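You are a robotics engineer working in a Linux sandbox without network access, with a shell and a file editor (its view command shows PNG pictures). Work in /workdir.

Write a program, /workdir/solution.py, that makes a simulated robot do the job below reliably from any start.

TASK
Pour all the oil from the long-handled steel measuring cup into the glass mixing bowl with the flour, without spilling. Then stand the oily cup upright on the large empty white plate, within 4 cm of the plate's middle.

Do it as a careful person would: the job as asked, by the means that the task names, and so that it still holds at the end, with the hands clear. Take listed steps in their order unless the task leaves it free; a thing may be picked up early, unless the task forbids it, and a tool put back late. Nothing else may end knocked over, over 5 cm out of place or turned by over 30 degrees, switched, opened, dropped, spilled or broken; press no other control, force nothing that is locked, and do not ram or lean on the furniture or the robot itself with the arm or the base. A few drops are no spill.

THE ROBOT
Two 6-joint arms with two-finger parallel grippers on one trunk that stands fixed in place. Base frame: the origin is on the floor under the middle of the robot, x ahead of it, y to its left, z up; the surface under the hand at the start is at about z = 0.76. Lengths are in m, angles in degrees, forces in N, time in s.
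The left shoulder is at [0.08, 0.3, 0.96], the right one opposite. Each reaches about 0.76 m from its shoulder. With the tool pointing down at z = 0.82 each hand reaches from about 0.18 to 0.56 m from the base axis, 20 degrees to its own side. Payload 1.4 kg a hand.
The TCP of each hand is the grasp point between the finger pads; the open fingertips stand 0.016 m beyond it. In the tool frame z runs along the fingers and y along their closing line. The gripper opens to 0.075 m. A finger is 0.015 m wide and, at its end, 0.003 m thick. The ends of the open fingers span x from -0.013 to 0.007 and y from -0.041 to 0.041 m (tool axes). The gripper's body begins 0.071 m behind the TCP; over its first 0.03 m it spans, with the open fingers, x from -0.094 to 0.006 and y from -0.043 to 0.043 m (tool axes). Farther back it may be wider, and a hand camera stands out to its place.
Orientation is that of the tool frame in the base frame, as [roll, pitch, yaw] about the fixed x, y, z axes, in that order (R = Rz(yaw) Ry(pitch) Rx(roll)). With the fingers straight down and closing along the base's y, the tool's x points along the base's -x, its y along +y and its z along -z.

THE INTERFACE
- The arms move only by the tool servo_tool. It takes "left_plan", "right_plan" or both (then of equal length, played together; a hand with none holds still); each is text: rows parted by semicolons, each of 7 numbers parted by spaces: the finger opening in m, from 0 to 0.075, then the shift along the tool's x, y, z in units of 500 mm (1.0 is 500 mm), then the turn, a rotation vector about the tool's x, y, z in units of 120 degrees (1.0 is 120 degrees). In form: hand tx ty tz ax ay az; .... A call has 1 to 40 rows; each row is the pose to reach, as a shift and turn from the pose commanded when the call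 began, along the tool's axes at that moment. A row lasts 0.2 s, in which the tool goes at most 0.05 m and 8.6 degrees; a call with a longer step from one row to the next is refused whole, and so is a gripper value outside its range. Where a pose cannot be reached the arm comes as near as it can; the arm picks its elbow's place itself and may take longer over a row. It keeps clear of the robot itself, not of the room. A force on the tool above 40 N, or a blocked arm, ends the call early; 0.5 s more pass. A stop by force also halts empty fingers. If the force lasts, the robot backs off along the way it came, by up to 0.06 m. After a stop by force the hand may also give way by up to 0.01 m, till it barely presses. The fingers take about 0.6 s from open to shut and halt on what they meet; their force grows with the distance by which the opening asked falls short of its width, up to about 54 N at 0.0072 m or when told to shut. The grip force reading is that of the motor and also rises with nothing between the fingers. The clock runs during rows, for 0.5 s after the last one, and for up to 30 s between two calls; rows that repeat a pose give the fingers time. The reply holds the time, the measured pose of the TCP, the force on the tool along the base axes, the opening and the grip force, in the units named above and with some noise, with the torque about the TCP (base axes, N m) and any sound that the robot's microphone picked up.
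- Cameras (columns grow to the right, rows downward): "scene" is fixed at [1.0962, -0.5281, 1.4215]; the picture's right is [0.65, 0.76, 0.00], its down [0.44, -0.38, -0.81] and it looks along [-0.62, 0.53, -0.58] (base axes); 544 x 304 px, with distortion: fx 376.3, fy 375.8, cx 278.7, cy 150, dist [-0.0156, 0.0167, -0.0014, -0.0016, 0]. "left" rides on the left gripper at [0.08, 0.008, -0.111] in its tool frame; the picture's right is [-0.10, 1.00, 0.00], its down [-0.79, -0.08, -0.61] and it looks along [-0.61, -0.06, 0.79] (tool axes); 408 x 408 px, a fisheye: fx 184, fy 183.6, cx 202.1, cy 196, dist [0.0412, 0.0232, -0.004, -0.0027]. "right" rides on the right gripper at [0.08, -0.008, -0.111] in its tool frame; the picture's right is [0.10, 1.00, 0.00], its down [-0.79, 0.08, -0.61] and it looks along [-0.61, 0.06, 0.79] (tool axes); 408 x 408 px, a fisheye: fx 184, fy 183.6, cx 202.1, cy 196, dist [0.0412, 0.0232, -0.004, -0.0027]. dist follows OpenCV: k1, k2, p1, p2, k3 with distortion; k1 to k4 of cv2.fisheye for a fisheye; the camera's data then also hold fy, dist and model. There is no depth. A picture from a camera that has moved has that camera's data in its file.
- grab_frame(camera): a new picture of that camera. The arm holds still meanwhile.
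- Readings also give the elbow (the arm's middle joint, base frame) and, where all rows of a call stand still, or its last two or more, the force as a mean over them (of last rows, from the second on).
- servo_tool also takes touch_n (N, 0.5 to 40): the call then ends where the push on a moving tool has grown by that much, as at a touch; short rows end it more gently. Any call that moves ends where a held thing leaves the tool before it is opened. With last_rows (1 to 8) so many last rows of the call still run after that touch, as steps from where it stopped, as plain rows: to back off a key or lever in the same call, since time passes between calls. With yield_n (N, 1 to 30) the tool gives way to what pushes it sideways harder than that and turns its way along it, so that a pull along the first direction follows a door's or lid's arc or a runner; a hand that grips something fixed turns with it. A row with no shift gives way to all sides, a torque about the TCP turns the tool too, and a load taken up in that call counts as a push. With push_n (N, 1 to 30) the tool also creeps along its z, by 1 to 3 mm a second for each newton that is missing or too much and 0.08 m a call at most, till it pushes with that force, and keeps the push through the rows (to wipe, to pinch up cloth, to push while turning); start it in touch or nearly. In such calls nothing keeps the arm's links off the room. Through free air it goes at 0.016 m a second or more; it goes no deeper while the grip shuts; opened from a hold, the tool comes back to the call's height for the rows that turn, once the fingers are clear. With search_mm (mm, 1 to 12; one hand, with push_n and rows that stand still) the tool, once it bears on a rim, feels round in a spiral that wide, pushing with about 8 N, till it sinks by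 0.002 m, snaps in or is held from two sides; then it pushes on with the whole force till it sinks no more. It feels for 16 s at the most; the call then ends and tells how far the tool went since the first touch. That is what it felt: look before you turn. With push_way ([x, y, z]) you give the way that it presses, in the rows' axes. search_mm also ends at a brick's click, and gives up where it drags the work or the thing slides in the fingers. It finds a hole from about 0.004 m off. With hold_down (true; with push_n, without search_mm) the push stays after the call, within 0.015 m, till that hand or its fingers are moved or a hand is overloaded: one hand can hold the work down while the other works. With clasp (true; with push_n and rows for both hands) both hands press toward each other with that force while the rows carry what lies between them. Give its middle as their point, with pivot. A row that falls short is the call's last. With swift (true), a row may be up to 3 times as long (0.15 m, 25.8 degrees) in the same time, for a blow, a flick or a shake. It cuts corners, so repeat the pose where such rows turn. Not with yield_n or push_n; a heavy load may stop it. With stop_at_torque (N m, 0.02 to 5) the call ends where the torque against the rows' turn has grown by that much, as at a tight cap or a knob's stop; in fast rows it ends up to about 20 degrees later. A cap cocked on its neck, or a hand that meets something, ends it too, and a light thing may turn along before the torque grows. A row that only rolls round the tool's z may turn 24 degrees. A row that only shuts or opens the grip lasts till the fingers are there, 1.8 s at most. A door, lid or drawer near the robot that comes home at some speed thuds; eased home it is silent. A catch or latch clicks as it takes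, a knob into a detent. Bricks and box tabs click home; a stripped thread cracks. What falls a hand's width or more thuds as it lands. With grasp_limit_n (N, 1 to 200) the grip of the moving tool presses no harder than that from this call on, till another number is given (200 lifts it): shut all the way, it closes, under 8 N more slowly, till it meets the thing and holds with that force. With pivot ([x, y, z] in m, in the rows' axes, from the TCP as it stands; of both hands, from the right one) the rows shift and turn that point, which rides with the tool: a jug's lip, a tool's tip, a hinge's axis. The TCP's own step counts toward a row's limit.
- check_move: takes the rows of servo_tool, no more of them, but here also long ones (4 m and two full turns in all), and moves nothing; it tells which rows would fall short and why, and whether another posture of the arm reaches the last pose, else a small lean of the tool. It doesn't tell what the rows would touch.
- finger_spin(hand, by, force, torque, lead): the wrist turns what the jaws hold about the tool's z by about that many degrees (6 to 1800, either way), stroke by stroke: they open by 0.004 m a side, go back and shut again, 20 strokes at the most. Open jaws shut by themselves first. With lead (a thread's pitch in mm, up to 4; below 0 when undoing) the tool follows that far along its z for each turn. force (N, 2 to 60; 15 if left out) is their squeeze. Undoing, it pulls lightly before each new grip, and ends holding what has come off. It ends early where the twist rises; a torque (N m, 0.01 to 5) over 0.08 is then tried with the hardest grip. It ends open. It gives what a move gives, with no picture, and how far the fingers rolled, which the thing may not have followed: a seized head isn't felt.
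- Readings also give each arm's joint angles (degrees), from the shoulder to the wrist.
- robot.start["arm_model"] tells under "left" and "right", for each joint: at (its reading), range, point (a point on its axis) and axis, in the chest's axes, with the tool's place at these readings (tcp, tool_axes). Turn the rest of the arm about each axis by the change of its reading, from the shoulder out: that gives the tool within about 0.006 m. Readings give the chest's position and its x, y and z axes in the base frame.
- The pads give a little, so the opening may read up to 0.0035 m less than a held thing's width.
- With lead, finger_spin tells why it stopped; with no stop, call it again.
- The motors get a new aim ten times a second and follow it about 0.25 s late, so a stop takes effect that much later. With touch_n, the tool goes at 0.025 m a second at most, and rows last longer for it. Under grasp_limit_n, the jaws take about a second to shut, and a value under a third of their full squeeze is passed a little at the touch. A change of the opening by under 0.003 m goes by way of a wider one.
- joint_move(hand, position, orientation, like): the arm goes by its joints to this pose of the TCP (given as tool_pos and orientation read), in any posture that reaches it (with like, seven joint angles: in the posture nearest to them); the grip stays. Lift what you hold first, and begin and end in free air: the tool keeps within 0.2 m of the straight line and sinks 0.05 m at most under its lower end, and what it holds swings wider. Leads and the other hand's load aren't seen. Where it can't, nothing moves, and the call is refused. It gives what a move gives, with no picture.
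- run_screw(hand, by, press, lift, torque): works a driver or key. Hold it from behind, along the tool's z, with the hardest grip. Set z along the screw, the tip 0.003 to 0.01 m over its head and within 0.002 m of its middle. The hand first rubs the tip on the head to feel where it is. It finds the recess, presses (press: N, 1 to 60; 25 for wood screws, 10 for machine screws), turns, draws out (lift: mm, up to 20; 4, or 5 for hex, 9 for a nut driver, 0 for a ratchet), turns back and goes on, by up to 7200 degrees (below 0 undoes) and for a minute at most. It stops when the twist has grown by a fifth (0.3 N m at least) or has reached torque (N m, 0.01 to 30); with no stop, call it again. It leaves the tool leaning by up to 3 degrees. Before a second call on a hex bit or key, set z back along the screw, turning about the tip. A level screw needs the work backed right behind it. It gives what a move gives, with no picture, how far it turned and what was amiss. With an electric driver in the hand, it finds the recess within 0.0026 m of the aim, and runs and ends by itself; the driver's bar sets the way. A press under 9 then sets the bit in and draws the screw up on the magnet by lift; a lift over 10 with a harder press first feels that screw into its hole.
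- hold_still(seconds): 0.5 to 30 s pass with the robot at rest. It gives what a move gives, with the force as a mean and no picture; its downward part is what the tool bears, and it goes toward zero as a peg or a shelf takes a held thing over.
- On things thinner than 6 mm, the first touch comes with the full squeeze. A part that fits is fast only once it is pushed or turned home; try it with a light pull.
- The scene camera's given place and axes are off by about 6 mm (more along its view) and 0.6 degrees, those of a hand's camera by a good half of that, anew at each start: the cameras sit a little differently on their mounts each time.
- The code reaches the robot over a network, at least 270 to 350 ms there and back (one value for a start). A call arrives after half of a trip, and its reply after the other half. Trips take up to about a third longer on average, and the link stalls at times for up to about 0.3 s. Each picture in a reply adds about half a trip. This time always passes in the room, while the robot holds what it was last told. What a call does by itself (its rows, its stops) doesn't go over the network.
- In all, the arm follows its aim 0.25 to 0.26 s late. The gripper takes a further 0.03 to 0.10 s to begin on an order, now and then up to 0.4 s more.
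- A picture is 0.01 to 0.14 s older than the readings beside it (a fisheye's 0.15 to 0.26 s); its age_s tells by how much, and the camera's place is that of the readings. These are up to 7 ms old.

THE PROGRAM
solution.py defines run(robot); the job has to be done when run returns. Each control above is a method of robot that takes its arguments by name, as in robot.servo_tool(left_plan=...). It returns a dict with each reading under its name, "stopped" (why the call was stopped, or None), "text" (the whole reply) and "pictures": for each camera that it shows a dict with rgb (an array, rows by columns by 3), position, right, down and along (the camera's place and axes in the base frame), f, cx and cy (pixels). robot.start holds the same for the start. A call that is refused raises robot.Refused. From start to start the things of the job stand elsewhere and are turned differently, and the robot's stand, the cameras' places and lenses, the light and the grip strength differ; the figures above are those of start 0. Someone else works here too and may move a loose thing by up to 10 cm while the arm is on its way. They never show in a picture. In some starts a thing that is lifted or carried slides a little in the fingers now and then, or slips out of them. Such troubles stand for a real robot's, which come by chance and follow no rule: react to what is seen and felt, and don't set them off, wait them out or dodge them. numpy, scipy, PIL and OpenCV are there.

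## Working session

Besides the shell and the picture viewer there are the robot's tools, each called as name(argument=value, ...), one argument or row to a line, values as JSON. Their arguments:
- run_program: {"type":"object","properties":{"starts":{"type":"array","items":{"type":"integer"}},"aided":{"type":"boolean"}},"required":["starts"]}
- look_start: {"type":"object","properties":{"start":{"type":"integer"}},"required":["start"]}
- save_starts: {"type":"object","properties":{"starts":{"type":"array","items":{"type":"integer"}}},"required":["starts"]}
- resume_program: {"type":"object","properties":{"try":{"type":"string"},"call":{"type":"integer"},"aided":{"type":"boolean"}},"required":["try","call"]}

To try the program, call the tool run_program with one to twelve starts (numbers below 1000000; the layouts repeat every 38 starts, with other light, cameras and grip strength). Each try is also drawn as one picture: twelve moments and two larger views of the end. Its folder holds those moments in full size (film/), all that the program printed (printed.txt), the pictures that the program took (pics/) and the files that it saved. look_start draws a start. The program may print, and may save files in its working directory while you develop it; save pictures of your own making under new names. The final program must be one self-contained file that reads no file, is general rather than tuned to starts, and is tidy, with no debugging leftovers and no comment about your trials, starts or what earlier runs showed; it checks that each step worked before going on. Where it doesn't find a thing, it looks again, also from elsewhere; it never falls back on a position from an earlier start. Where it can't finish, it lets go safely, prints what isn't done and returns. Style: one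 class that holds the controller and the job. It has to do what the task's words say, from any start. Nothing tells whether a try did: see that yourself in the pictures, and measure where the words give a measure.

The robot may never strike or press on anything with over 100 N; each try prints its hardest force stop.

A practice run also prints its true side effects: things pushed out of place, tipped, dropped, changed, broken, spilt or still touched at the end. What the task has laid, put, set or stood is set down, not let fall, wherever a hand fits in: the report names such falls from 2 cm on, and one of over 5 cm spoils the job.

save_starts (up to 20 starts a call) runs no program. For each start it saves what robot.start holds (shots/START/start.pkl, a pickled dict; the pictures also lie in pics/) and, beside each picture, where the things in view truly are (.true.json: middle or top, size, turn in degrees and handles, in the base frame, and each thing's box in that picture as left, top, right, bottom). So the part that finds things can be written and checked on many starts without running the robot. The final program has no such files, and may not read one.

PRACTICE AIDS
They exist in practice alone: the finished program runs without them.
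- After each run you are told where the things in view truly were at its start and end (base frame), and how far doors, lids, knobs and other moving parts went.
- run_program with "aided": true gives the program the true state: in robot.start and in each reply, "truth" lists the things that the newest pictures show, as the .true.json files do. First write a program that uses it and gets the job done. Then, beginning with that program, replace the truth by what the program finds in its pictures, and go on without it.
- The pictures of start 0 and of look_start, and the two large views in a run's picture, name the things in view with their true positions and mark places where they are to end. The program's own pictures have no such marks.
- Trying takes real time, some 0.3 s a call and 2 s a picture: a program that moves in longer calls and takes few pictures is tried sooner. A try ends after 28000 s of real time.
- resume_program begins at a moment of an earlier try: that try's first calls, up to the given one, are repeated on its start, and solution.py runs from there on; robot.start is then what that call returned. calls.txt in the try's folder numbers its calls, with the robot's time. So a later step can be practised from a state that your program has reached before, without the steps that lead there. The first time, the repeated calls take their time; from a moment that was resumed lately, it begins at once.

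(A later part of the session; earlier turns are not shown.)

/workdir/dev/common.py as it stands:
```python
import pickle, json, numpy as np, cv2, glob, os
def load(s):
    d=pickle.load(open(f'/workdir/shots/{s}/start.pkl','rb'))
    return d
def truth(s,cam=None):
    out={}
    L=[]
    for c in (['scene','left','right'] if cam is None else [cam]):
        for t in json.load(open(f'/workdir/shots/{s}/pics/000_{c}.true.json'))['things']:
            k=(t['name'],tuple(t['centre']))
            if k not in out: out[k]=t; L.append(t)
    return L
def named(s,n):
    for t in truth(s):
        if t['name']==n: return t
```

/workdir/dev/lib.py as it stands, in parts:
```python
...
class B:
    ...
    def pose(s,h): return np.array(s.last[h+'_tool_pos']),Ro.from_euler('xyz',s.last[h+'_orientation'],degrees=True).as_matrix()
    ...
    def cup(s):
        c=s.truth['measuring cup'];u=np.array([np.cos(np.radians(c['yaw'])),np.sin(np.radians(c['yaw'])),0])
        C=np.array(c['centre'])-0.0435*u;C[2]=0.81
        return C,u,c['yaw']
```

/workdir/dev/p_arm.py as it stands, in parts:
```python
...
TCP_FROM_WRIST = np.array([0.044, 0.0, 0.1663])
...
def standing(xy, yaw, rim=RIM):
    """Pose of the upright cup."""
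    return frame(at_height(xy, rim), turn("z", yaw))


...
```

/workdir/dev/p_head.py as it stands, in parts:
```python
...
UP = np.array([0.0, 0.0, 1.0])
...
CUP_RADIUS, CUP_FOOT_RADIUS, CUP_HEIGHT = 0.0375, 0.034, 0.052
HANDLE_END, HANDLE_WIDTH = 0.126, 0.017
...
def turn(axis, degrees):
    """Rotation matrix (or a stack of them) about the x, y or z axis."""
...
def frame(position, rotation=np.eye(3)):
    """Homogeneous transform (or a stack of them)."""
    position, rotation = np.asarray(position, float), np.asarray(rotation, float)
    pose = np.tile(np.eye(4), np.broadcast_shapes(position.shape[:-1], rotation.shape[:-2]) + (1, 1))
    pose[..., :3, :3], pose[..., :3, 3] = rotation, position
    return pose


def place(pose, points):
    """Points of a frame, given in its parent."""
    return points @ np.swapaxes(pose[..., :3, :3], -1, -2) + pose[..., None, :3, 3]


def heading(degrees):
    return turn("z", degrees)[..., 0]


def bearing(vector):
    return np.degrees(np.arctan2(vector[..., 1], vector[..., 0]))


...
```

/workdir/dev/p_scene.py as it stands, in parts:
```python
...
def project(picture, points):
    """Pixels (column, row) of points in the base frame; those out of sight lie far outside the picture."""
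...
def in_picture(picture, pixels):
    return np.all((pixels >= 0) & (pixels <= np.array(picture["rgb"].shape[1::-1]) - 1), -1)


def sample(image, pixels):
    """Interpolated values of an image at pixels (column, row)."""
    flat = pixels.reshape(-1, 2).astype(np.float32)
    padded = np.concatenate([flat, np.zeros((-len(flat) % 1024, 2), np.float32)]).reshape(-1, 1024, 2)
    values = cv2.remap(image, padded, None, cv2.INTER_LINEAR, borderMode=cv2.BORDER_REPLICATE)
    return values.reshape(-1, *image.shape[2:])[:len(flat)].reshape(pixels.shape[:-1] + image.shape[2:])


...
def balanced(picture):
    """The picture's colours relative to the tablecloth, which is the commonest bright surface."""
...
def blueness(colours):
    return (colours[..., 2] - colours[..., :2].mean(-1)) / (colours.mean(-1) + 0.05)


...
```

View /workdir/out/a.png

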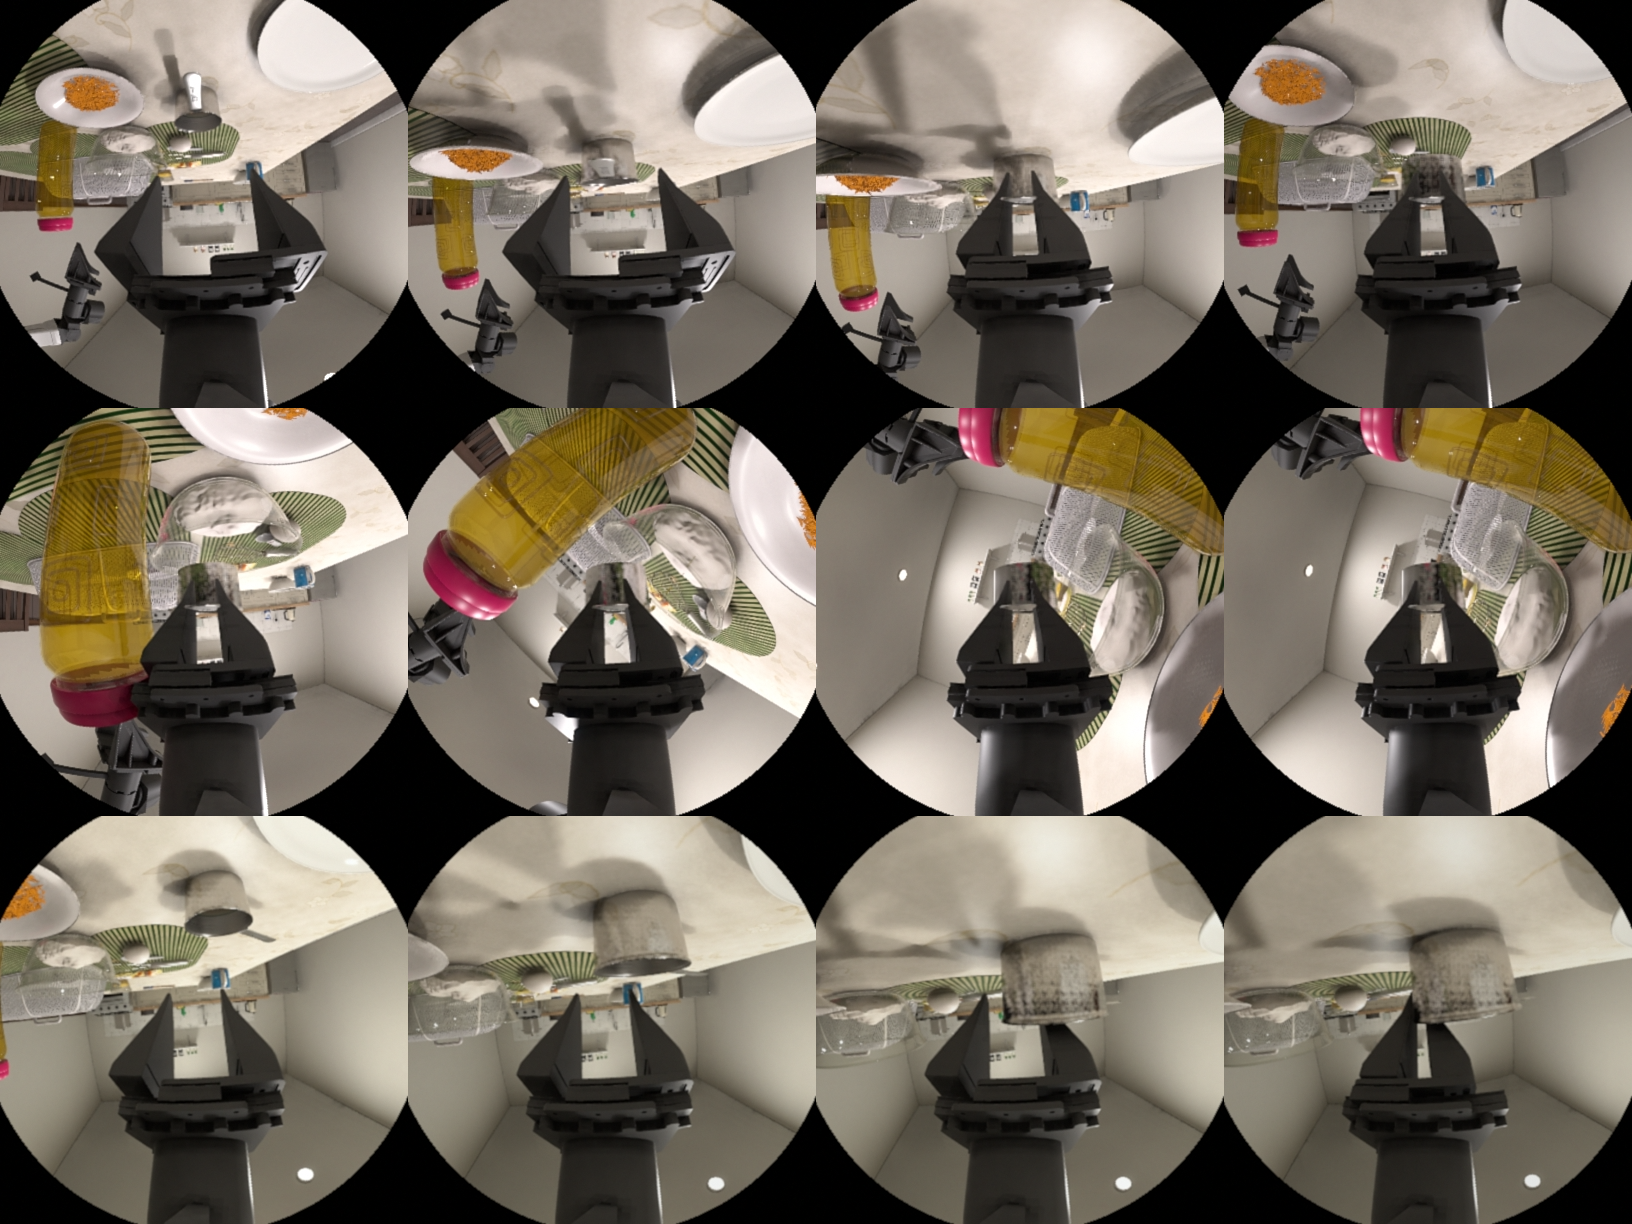

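```bash
cd /workdir; python3 -c "
import cv2,numpy as np,glob
def crop(f,x,y,r=50):
    im=cv2.imread(f)[y-r:y+r,x-r:x+r][::-1,::-1]; return cv2.resize(im,(500,500),interpolation=cv2.INTER_CUBIC)
f5=sorted(glob.glob('runs/005_start0/pics/*_left.png'))
f4=sorted(glob.glob('runs/004_start7/pics/*_left.png'))
print(f4,f5)
I=[crop(f4[1],197,102),crop(f4[2],200,165),crop(f4[-1],200,130,70),crop(f5[1],225,95,60),crop(f5[2],240,125,65),crop(f5[-3],220,110,80)]
cv2.imwrite('out/a.png',np.vstack([np.hstack(I[k:k+3]) for k in (0,3)]))
"
```

```text
['runs/004_start7/pics/000_left.png', 'runs/004_start7/pics/006_left.png', 'runs/004_start7/pics/010_left.png', 'runs/004_start7/pics/015_left.png', 'runs/004_start7/pics/020_left.png', 'runs/004_start7/pics/026_left.png', 'runs/004_start7/pics/031_left.png', 'runs/004_start7/pics/037_left.png', 'runs/004_start7/pics/042_left.png', 'runs/004_start7/pics/047_left.png', 'runs/004_start7/pics/052_left.png', 'runs/004_start7/pics/057_left.png', 'runs/004_start7/pics/062_left.png', 'runs/004_start7/pics/067_left.png', 'runs/004_start7/pics/074_left.png', 'runs/004_start7/pics/080_left.png', 'runs/004_start7/pics/085_left.png', 'runs/004_start7/pics/089_left.png', 'runs/004_start7/pics/091_left.png', 'runs/004_start7/pics/094_left.png', 'runs/004_start7/pics/096_left.png', 'runs/004_start7/pics/098_left.png', 'runs/004_start7/pics/101_left.png', 'runs/004_start7/pics/103_left.png', 'runs/004_start7/pics/105_left.png', 'runs/004_start7/pics/108_left.png', 'runs/004_start7/pics/110_left.png', 'runs/004_start7/pics/112_left.png', 'runs/004_start7/pics/114_left.png', 'runs/004_start7/pics/118_left.png'] ['runs/005_start0/pics/000_left.png', 'runs/005_start0/pics/005_left.png', 'runs/005_start0/pics/009_left.png', 'runs/005_start0/pics/013_left.png',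 'runs/005_start0/pics/016_left.png', 'runs/005_start0/pics/020_left.png', 'runs/005_start0/pics/029_left.png', 'runs/005_start0/pics/032_left.png', 'runs/005_start0/pics/034_left.png', 'runs/005_start0/pics/037_left.png', 'runs/005_start0/pics/039_left.png', 'runs/005_start0/pics/041_left.png', 'runs/005_start0/pics/044_left.png', 'runs/005_start0/pics/046_left.png', 'runs/005_start0/pics/048_left.png', 'runs/005_start0/pics/051_left.png', 'runs/005_start0/pics/054_left.png', 'runs/005_start0/pics/062_left.png', 'runs/005_start0/pics/066_left.png']
```

View /workdir/out/a.png

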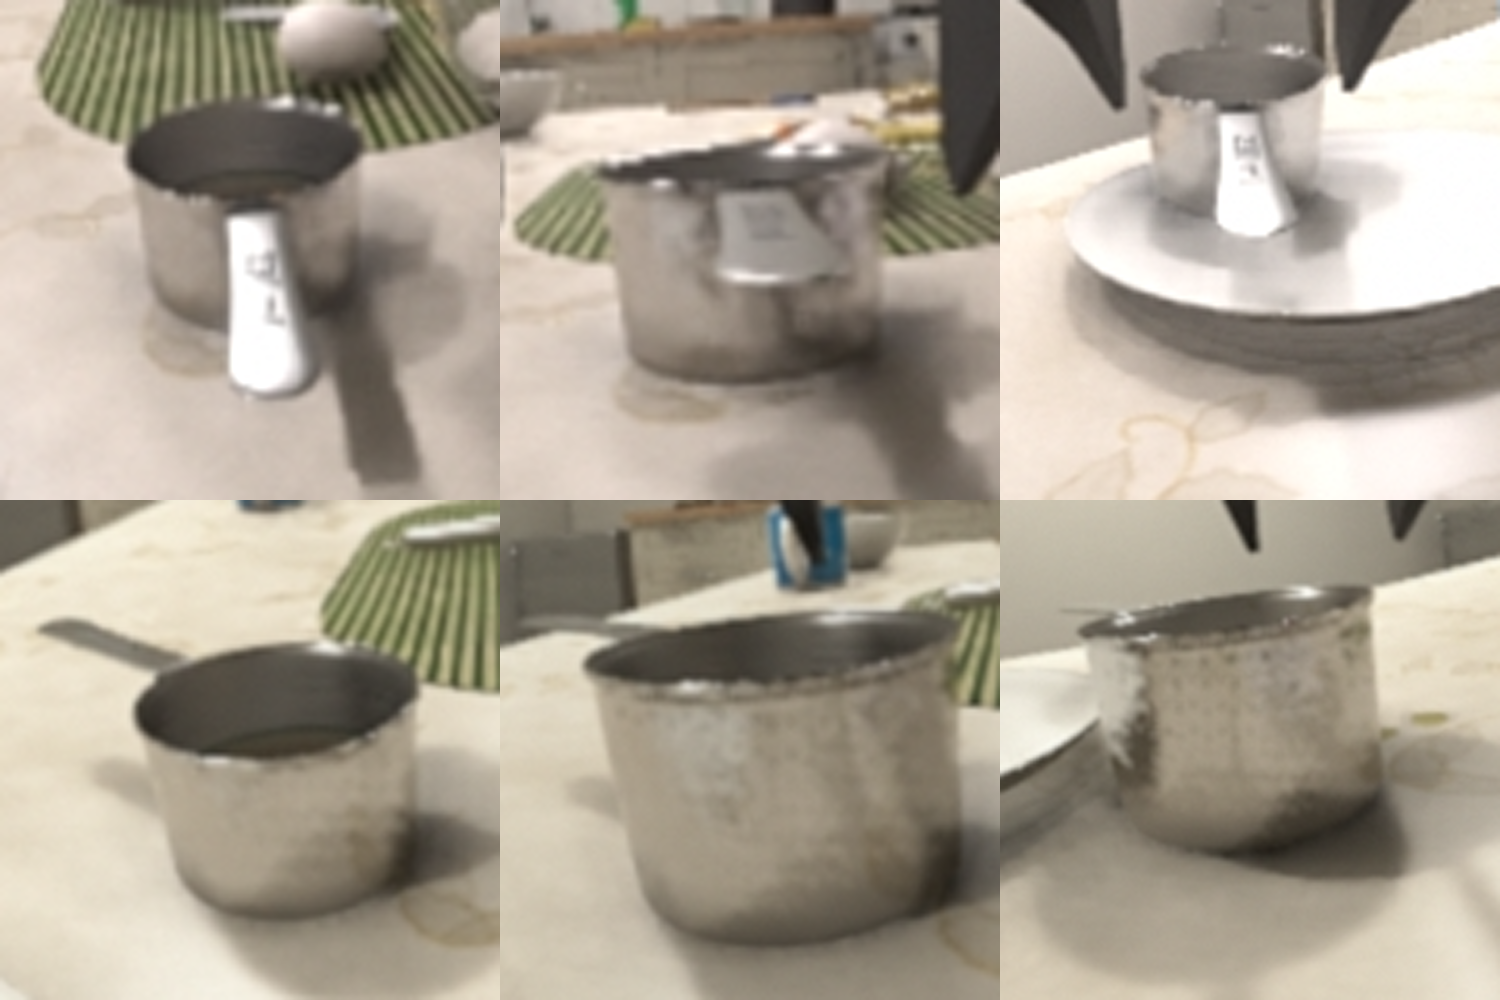

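```bash
cd /workdir/dev; cat > p_fit.py <<'EOF'
# ---------------------------------------------------------------- the cup's pose from its outline

def cup_outline(eye):
    """The curves of the cup that show as edges from an eye point in its frame, as (weight, points); mouth first."""
    toward, half = bearing(eye), np.degrees(np.arccos(min(CUP_RADIUS / np.hypot(*eye[:2]), 0.9)))
    shaft, depth = np.linspace(0.05, HANDLE_END - 0.008, 10)[:, None], np.linspace(0.12, 0.8, 6)[:, None]
    arc = heading(np.linspace(-50, 50, 5))
    curves = [(3.0, CUP_RADIUS * heading(np.linspace(0, 360, 40, endpoint=False))),
              (0.4, [HANDLE_END - 0.005, 0, -0.001] + arc * [0.005, HANDLE_WIDTH / 2, 0]),
              (0.4, (CUP_FOOT_RADIUS - 0.003) * heading(toward + np.linspace(-60, 60, 12)) - (CUP_HEIGHT - 0.002) * UP)]
    for side in (-1, 1):
        curves.append((0.7, shaft * [1, 0, 0] + [0, side * HANDLE_WIDTH / 2, -0.001]))
        radius = CUP_RADIUS + depth * (CUP_FOOT_RADIUS - CUP_RADIUS)
        curves.append((0.3, radius * heading(toward + side * half) - depth * CUP_HEIGHT * UP))
    return curves


def slope_image(picture, blur):
    """Slopes of brightness and of blueness, along the columns and the rows."""
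    colours = balanced(picture)
    return np.stack([ndimage.gaussian_filter(channel, blur, order=order) * blur for channel in
                     (colours.mean(-1), 0.7 * blueness(colours)) for order in ((0, 1), (1, 0))], -1)


def outline_match(picture, slopes, curves, poses, softness):
    """For each pose, how well (0 to 1) edges of the picture run along the curves, with the mouth dark inside."""
    total = 0
    for k, (weight, points) in enumerate(curves):
        pixels = project(picture, place(poses, points))
        tangent = np.gradient(pixels, axis=-2)
        tangent /= np.linalg.norm(tangent, axis=-1, keepdims=True) + 1e-9
        slope = sample(slopes, pixels) * in_picture(picture, pixels)[..., None]
        across = slope[..., 1::2] * tangent[..., :1] - slope[..., ::2] * tangent[..., 1:]
        across /= np.linalg.norm(slope, axis=-1, keepdims=True) + softness
        match = across[..., 0].mean(-1) if k == 0 else np.linalg.norm(across.mean(-2), axis=-1)
        total = total + weight * match
    return total / sum(weight for weight, _ in curves)


def climb(score, start, spread, rounds=12, count=300):
    """The numbers near a start that score highest, by drawing samples round the best ones again and again."""
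    random, mean, scatter = np.random.default_rng(0), np.array(start, float), np.diag(np.square(spread))
    for _ in range(rounds):
        trials = random.multivariate_normal(mean, scatter, count)
        best = trials[np.argsort(-score(trials))[:count // 8]]
        scatter = 0.3 * scatter + 0.7 * (best - mean).T @ (best - mean) / len(best)
        mean = best.mean(0)
    return mean


def fit_cup(picture, guess, reach, doubt):
    """(cup pose, match) near a guess. reach is how far off it may be; doubt(poses) tells how unlikely poses are."""
    sight = np.array(picture["position"]) - guess[:3, 3]
    axes = turn("z", bearing(sight)) @ turn("y", -np.degrees(np.arctan2(sight[2], np.hypot(*sight[:2]))))
    curves = cup_outline(sight @ guess[:3, :3])

    def poses(numbers):
        rotation = Rotation.from_rotvec(numbers[..., 3:], degrees=True).as_matrix()
        return frame(guess[:3, 3] + numbers[..., :3] @ axes.T, rotation @ guess[:3, :3])

    def scorer(blur, softness):
        slopes = slope_image(picture, blur)
        return lambda numbers: outline_match(picture, slopes, curves, poses(numbers), softness) - doubt(poses(numbers))

    coarse, fine = scorer(2.0, 0.02), scorer(0.8, 0.04)
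    steps = np.arange(-reach, reach + 0.001, 0.004)
    grid = np.array(list(itertools.product(np.linspace(-reach, reach, 5), steps, steps, [0], [0], [0])))
    values, found = coarse(grid), []
    for _ in range(3):
        start = grid[np.argmax(values)]
        values[np.linalg.norm(grid[:, 1:3] - start[1:3], axis=1) < 0.012] = -np.inf
        found.append(climb(coarse, start, [0.015, 0.003, 0.003, 2.5, 2.5, 5.0], 6))
    best = climb(fine, found[np.argmax(coarse(np.array(found)))], [0.006, 0.001, 0.001, 1.5, 1.5, 2.0])
    return poses(best), outline_match(picture, slope_image(picture, 1.0), curves, poses(best), 0.015)


EOF
cat > t_fit0.py <<'EOF'
import sys,time,pickle
exec(''.join(open(f).read() for f in ('p_head.py','p_scene.py','p_arm.py','p_fit.py')))
np.set_printoptions(precision=1,suppress=True,linewidth=200)
def overlay(p,pose,r=60,S=400):
    c=project(p,place(pose,np.array([[.02,0,-.015]])))[0]; k=S/(2*r)
    M=np.array([[k,0,-k*(c[0]-r)],[0,k,-k*(c[1]-r)]]); im=cv2.warpAffine(np.ascontiguousarray(p['rgb'][...,::-1]),M,(S,S),flags=cv2.INTER_CUBIC)
    for w,pts in cup_outline((np.array(p['position'])-pose[:3,3])@pose[:3,:3]):
        for q in project(p,place(pose,pts)): cv2.circle(im,tuple(int(round(v)) for v in M@[*q,1]),1,(0,0,255),-1)
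    return im[::-1,::-1] if p['model']=='fisheye' else im
if __name__=='__main__':
  I=[]
  for run in ('003_start7','004_start7','005_start0'):
    for tag,o in pickle.load(open(f'../runs/{run}/log.pkl','rb')):
        if tag in('pre','pre2','end') and 'left' in o.get('pictures',{}) and 'taken' in o:
            p=o['pictures']['left']; c=[t for t in o['truth'] if t['name']=='measuring cup']
            if not c: continue
            c=c[0]; cup=standing(np.array(c['centre'])-.0435*heading(c['yaw']),c['yaw'],c['foot_top_z'][1])
            P=frame(o['left_tool_pos'],Rotation.from_euler('xyz',o['left_orientation'],degrees=True).as_matrix())
            w=P[:3,3]-P[:3,:3]@TCP_FROM_WRIST
            def doubt(T):
                h=((w-T[...,:3,3])*T[...,:3,2]).sum(-1)-(w[2]-cup[2,3])
                return 0.003*((h/.012)**2+(np.linalg.norm(T[...,:2,2],axis=-1)/.06)**2)
            t0=time.time(); T,m=fit_cup(p,cup,.04,doubt)
            print(run,tag,'match %.2f'%m,'d',(T[:3,3]-cup[:3,3])*1e3,'rot',Rotation.from_matrix(T[:3,:3]@cup[:3,:3].T).as_rotvec(degrees=True),'h %.1f'%(1e3*((w-T[:3,3])@T[:3,2]-(w[2]-cup[2,3]))),'%.1fs'%(time.time()-t0))
            I.append(overlay(p,T))
  I+=[0*I[0]]*(-len(I)%4)
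  cv2.imwrite('../out/a.png',np.vstack([np.hstack(I[k:k+4]) for k in range(0,len(I),4)]))
EOF
python3 t_fit0.py
```

```text
003_start7 pre match 0.72 d [ 2.  -5.9 13.7] rot [ 1.6 -2.8 -1. ] h -10.9 0.6s
003_start7 pre2 match 0.64 d [ 4.7 -9.5 10. ] rot [-0.3 -4.2 -0.2] h 0.6 0.8s
004_start7 pre match 0.75 d [ 0.5 -4.4 16.8] rot [ 1.4 -1.4 -1.5] h -16.9 0.9s
004_start7 pre2 match 0.65 d [-3.1 -0.4 13.2] rot [-0.4 -3.  -0.2] h -4.4 0.9s
004_start7 end match 0.53 d [-10.4   3.7   4.6] rot [ 0.9 -8.7 -0.1] h 29.2 0.9s
005_start0 pre match 0.81 d [-9.9 -5.7 12.1] rot [-0.1  0.8 -3.1] h -14.3 0.9s
005_start0 pre2 match 0.72 d [-9.8 -4.7  9. ] rot [ -1.3   0.9 -17.7] h -10.5 0.9s
005_start0 end match 0.66 d [32.7 -7.3  1.2] rot [ -3.5  -0.6 -15.1] h -4.6 0.9s
```

View /workdir/out/a.png

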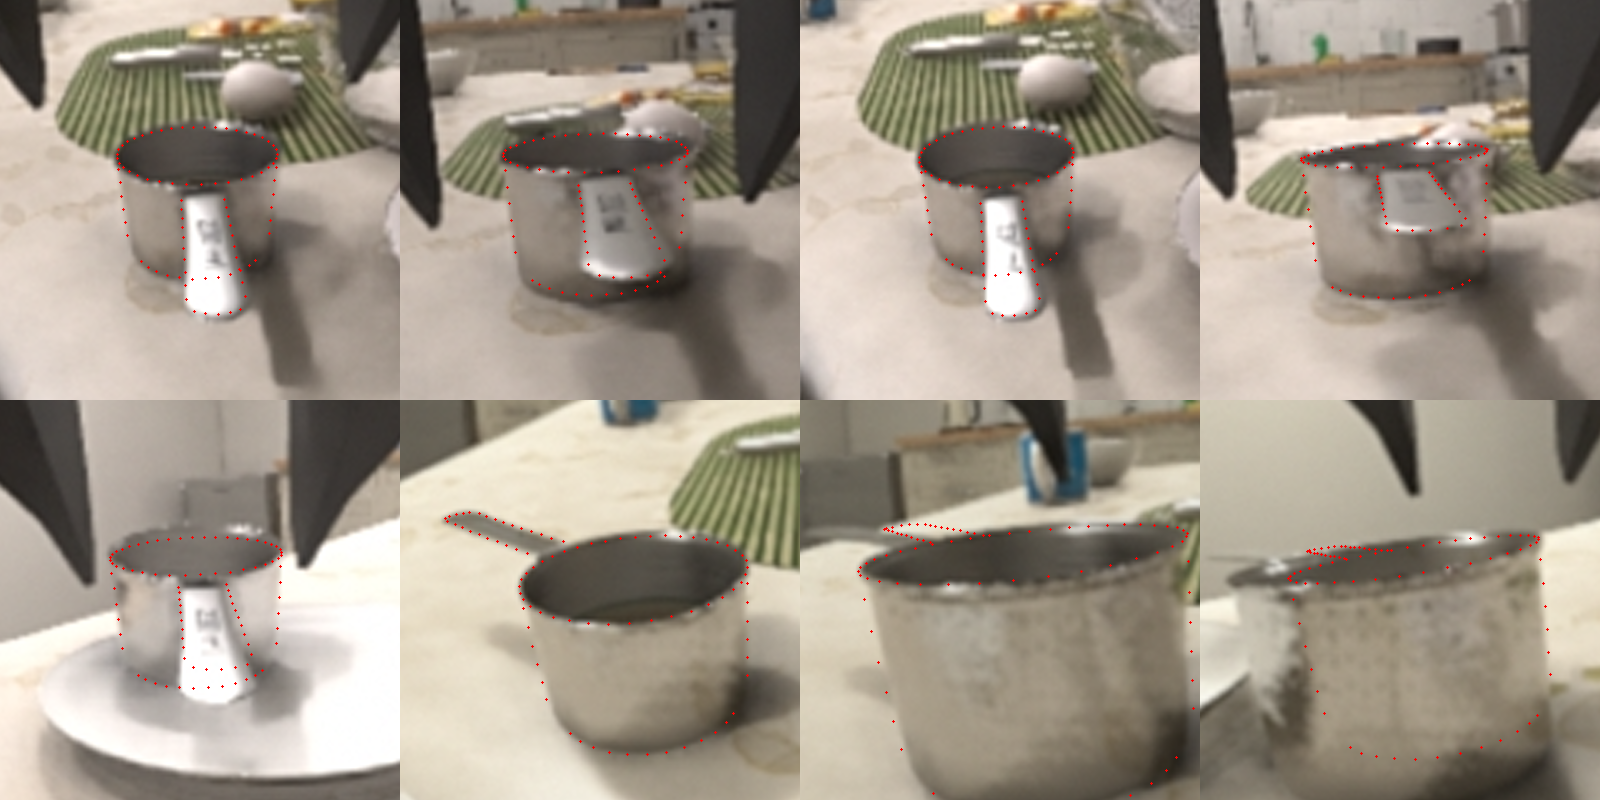

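```bash
cd /workdir/dev; python3 - <<'EOF'
from common import *
np.set_printoptions(precision=3,suppress=True,linewidth=200)
for s in range(38):
    d=load(s); c=named(s,'measuring cup'); y=np.radians(c['yaw']); C=np.array(c['centre'][:2])-.0435*np.array([np.cos(y),np.sin(y)])
    g=lambda n:np.array(named(s,n)['centre'][:2]) if named(s,n) else None
    print(s,'L',np.array(d['left_tool_pos']),'R',np.array(d['right_tool_pos']),'cam',np.array(d['pictures']['scene']['position']),'cup',C,c['yaw'],'bowl',g('glass mixing bowl'),'pl',g('side plate'),'dish',g('plate'))
EOF
```

```text
0 L [0.398 0.298 0.885] R [ 0.306 -0.301  0.884] cam [ 1.096 -0.528  1.421] cup [0.711 0.023] 16.0 bowl [ 0.631 -0.253] pl [0.634 0.204] dish [ 0.512 -0.1  ]
1 L [0.398 0.301 0.886] R [ 0.398 -0.3    0.884] cam [0.296 0.45  1.667] cup [ 0.512 -0.013] 179.0 bowl [0.733 0.075] pl [ 0.4   -0.208] dish [ 0.709 -0.117]
2 L [0.394 0.301 0.892] R [ 0.498 -0.301  0.877] cam [1.504 0.068 1.839] cup [ 0.634 -0.027] 132.0 bowl [ 0.596 -0.218] pl [0.723 0.255] dish [ 0.476 -0.065]
3 L [0.397 0.3   0.885] R [ 0.499 -0.299  0.877] cam [1.226 0.268 1.463] cup [0.59  0.026] 135.0 bowl [ 0.596 -0.218] pl [0.697 0.187] dish [ 0.476 -0.065]
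4 L [0.394 0.303 0.891] R [ 0.499 -0.301  0.877] cam [ 0.753 -0.421  1.717] cup [ 0.637 -0.001] 135.0 bowl [ 0.596 -0.218] pl [0.691 0.244] dish [ 0.476 -0.065]
5 L [0.393 0.3   0.89 ] R [ 0.499 -0.303  0.888] cam [1.081 0.23  1.559] cup [0.716 0.007] 57.0 bowl [ 0.596 -0.289] pl [0.599 0.183] dish [ 0.476 -0.135]
6 L [0.397 0.302 0.885] R [ 0.306 -0.299  0.884] cam [ 1.517 -0.333  1.742] cup [0.653 0.01 ] 146.0 bowl [ 0.631 -0.253] pl [0.699 0.247] dish [ 0.512 -0.1  ]
7 L [0.399 0.299 0.884] R [ 0.497 -0.301  0.878] cam [ 1.269 -0.09   1.413] cup [ 0.637 -0.001] 135.0 bowl [ 0.596 -0.218] pl [0.658 0.225] dish [ 0.476 -0.065]
8 L [0.397 0.302 0.886] R [ 0.399 -0.302  0.885] cam [ 1.256 -0.321  1.453] cup [0.673 0.034] 135.0 bowl [ 0.631 -0.183] pl [0.752 0.257] dish [ 0.512 -0.029]
9 L [0.397 0.3   0.885] R [ 0.498 -0.301  0.876] cam [ 0.986 -0.236  1.702] cup [ 0.637 -0.001] 135.0 bowl [ 0.596 -0.218] pl [0.67  0.234] dish [ 0.476 -0.065]
10 L [0.398 0.303 0.885] R [ 0.496 -0.3    0.885] cam [1.228 0.488 1.912] cup [0.582 0.025] 138.0 bowl [ 0.596 -0.289] pl [0.684 0.21 ] dish [ 0.476 -0.135]
11 L [0.395 0.301 0.889] R [ 0.498 -0.301  0.877] cam [0.875 0.58  1.673] cup [0.637 0.025] 43.0 bowl [ 0.596 -0.218] pl [0.677 0.333] dish [ 0.476 -0.065]
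12 L [0.399 0.3   0.884] R [ 0.499 -0.302  0.876] cam [ 0.935 -0.623  1.426] cup [0.596 0.032] 34.0 bowl [ 0.596 -0.218] pl [0.723 0.261] dish [ 0.476 -0.065]
13 L [0.397 0.297 0.885] R [ 0.5   -0.297  0.88 ] cam [1.238 0.094 1.604] cup [0.56  0.056] 121.0 bowl [ 0.596 -0.218] pl [0.679 0.304] dish [ 0.476 -0.065]
14 L [0.397 0.298 0.885] R [ 0.397 -0.301  0.885] cam [0.916 0.773 1.958] cup [0.673 0.034] 135.0 bowl [ 0.631 -0.183] pl [0.742 0.223] dish [ 0.512 -0.029]
15 L [0.398 0.298 0.885] R [ 0.498 -0.303  0.878] cam [ 0.917 -0.502  1.589] cup [0.67  0.007] 130.0 bowl [ 0.596 -0.218] pl [0.672 0.293] dish [ 0.476 -0.065]
16 L [0.397 0.3   0.885] R [ 0.498 -0.299  0.876] cam [1.062 0.499 1.558] cup [ 0.637 -0.001] 135.0 bowl [ 0.596 -0.218] pl [0.72  0.197] dish [ 0.476 -0.065]
17 L [0.397 0.301 0.886] R [ 0.399 -0.3    0.886] cam [1.096 0.145 1.715] cup [0.673 0.034] 135.0 bowl [ 0.631 -0.183] pl [0.737 0.246] dish [ 0.512 -0.029]
18 L [0.398 0.3   0.885] R [ 0.4   -0.303  0.885] cam [ 0.988 -0.441  1.563] cup [0.736 0.109] 44.0 bowl [ 0.631 -0.183] pl [0.614 0.27 ] dish [ 0.512 -0.029]
19 L [0.393 0.302 0.889] R [ 0.4   -0.299  0.886] cam [ 1.01  -0.484  1.575] cup [0.673 0.034] 135.0 bowl [ 0.631 -0.183] pl [0.704 0.304] dish [ 0.512 -0.029]
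20 L [0.398 0.301 0.886] R [ 0.398 -0.301  0.886] cam [ 1.23  -0.013  1.611] cup [0.674 0.005] 131.0 bowl [ 0.631 -0.183] pl [0.693 0.29 ] dish [ 0.512 -0.029]
21 L [0.397 0.297 0.886] R [ 0.398 -0.301  0.885] cam [ 1.356 -0.102  1.449] cup [0.673 0.034] 135.0 bowl [ 0.631 -0.183] pl [0.728 0.301] dish [ 0.512 -0.029]
22 L [0.398 0.3   0.887] R [ 0.398 -0.301  0.885] cam [ 1.21  -0.151  1.577] cup [0.673 0.034] 135.0 bowl [ 0.631 -0.183] pl [0.747 0.222] dish [ 0.512 -0.029]
23 L [0.398 0.301 0.885] R [ 0.497 -0.3    0.877] cam [ 0.992 -0.321  1.664] cup [0.689 0.052] 44.0 bowl [ 0.596 -0.218] pl [0.635 0.283] dish [ 0.476 -0.065]
24 L [0.395 0.3   0.892] R [ 0.498 -0.3    0.875] cam [ 1.205 -0.126  1.595] cup [ 0.637 -0.001] 135.0 bowl [ 0.596 -0.218] pl [0.713 0.269] dish [ 0.476 -0.065]
25 L [0.394 0.303 0.89 ] R [ 0.498 -0.303  0.886] cam [1.005 0.293 1.693] cup [ 0.632 -0.073] 126.0 bowl [ 0.596 -0.289] pl [0.673 0.198] dish [ 0.476 -0.135]
26 L [0.399 0.3   0.886] R [ 0.398 -0.301  0.885] cam [ 1.119 -0.389  1.566] cup [0.673 0.034] 135.0 bowl [ 0.631 -0.183] pl [0.706 0.311] dish [ 0.512 -0.029]
27 L [0.394 0.299 0.889] R [ 0.498 -0.301  0.877] cam [1.442 0.465 1.716] cup [ 0.637 -0.001] 135.0 bowl [ 0.596 -0.218] pl [0.649 0.259] dish [ 0.476 -0.065]
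28 L [0.395 0.301 0.889] R [ 0.398 -0.303  0.885] cam [ 1.108 -0.054  1.736] cup [0.684 0.006] 46.0 bowl [ 0.631 -0.183] pl [0.695 0.351] dish [ 0.512 -0.029]
29 L [0.399 0.297 0.885] R [ 0.498 -0.298  0.874] cam [1.253 0.253 1.522] cup [0.665 0.024] 132.0 bowl [ 0.596 -0.218] pl [0.742 0.243] dish [ 0.476 -0.065]
30 L [0.398 0.299 0.885] R [ 0.498 -0.303  0.877] cam [1.122 0.044 1.682] cup [ 0.669 -0.024] 132.0 bowl [ 0.596 -0.218] pl [0.665 0.287] dish [ 0.476 -0.065]
31 L [0.397 0.3   0.886] R [ 0.307 -0.3    0.884] cam [0.626 0.66  1.588] cup [ 0.673 -0.036] 135.0 bowl [ 0.631 -0.253] pl [0.757 0.131] dish [ 0.512 -0.1  ]
32 L [0.398 0.299 0.884] R [ 0.498 -0.3    0.88 ] cam [ 1.372 -0.049  1.43 ] cup [ 0.644 -0.008] 37.0 bowl [ 0.596 -0.218] pl [0.689 0.327] dish [ 0.476 -0.065]
33 L [0.4   0.3   0.906] R [ 0.499 -0.3    0.889] cam [0.89  0.438 1.562] cup [ 0.632 -0.082] 33.0 bowl [ 0.596 -0.289] pl [0.586 0.165] dish [ 0.476 -0.135]
34 L [0.398 0.3   0.885] R [ 0.306 -0.301  0.884] cam [0.958 0.629 1.531] cup [0.63  0.008] -33.0 bowl [ 0.631 -0.253] pl [0.753 0.226] dish [ 0.512 -0.1  ]
35 L [0.398 0.303 0.886] R [ 0.497 -0.299  0.877] cam [1.601 0.081 1.564] cup [0.654 0.034] 37.0 bowl [ 0.596 -0.218] pl [0.626 0.263] dish [ 0.476 -0.065]
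36 L [0.398 0.299 0.884] R [ 0.499 -0.303  0.877] cam [1.147 0.499 1.478] cup [0.675 0.011] 120.0 bowl [ 0.596 -0.218] pl [0.728 0.244] dish [ 0.476 -0.065]
37 L [0.397 0.298 0.885] R [ 0.498 -0.3    0.885] cam [1.136 0.439 1.46 ] cup [ 0.691 -0.02 ] -145.0 bowl [ 0.596 -0.289] pl [0.647 0.224] dish [ 0.476 -0.135]
```

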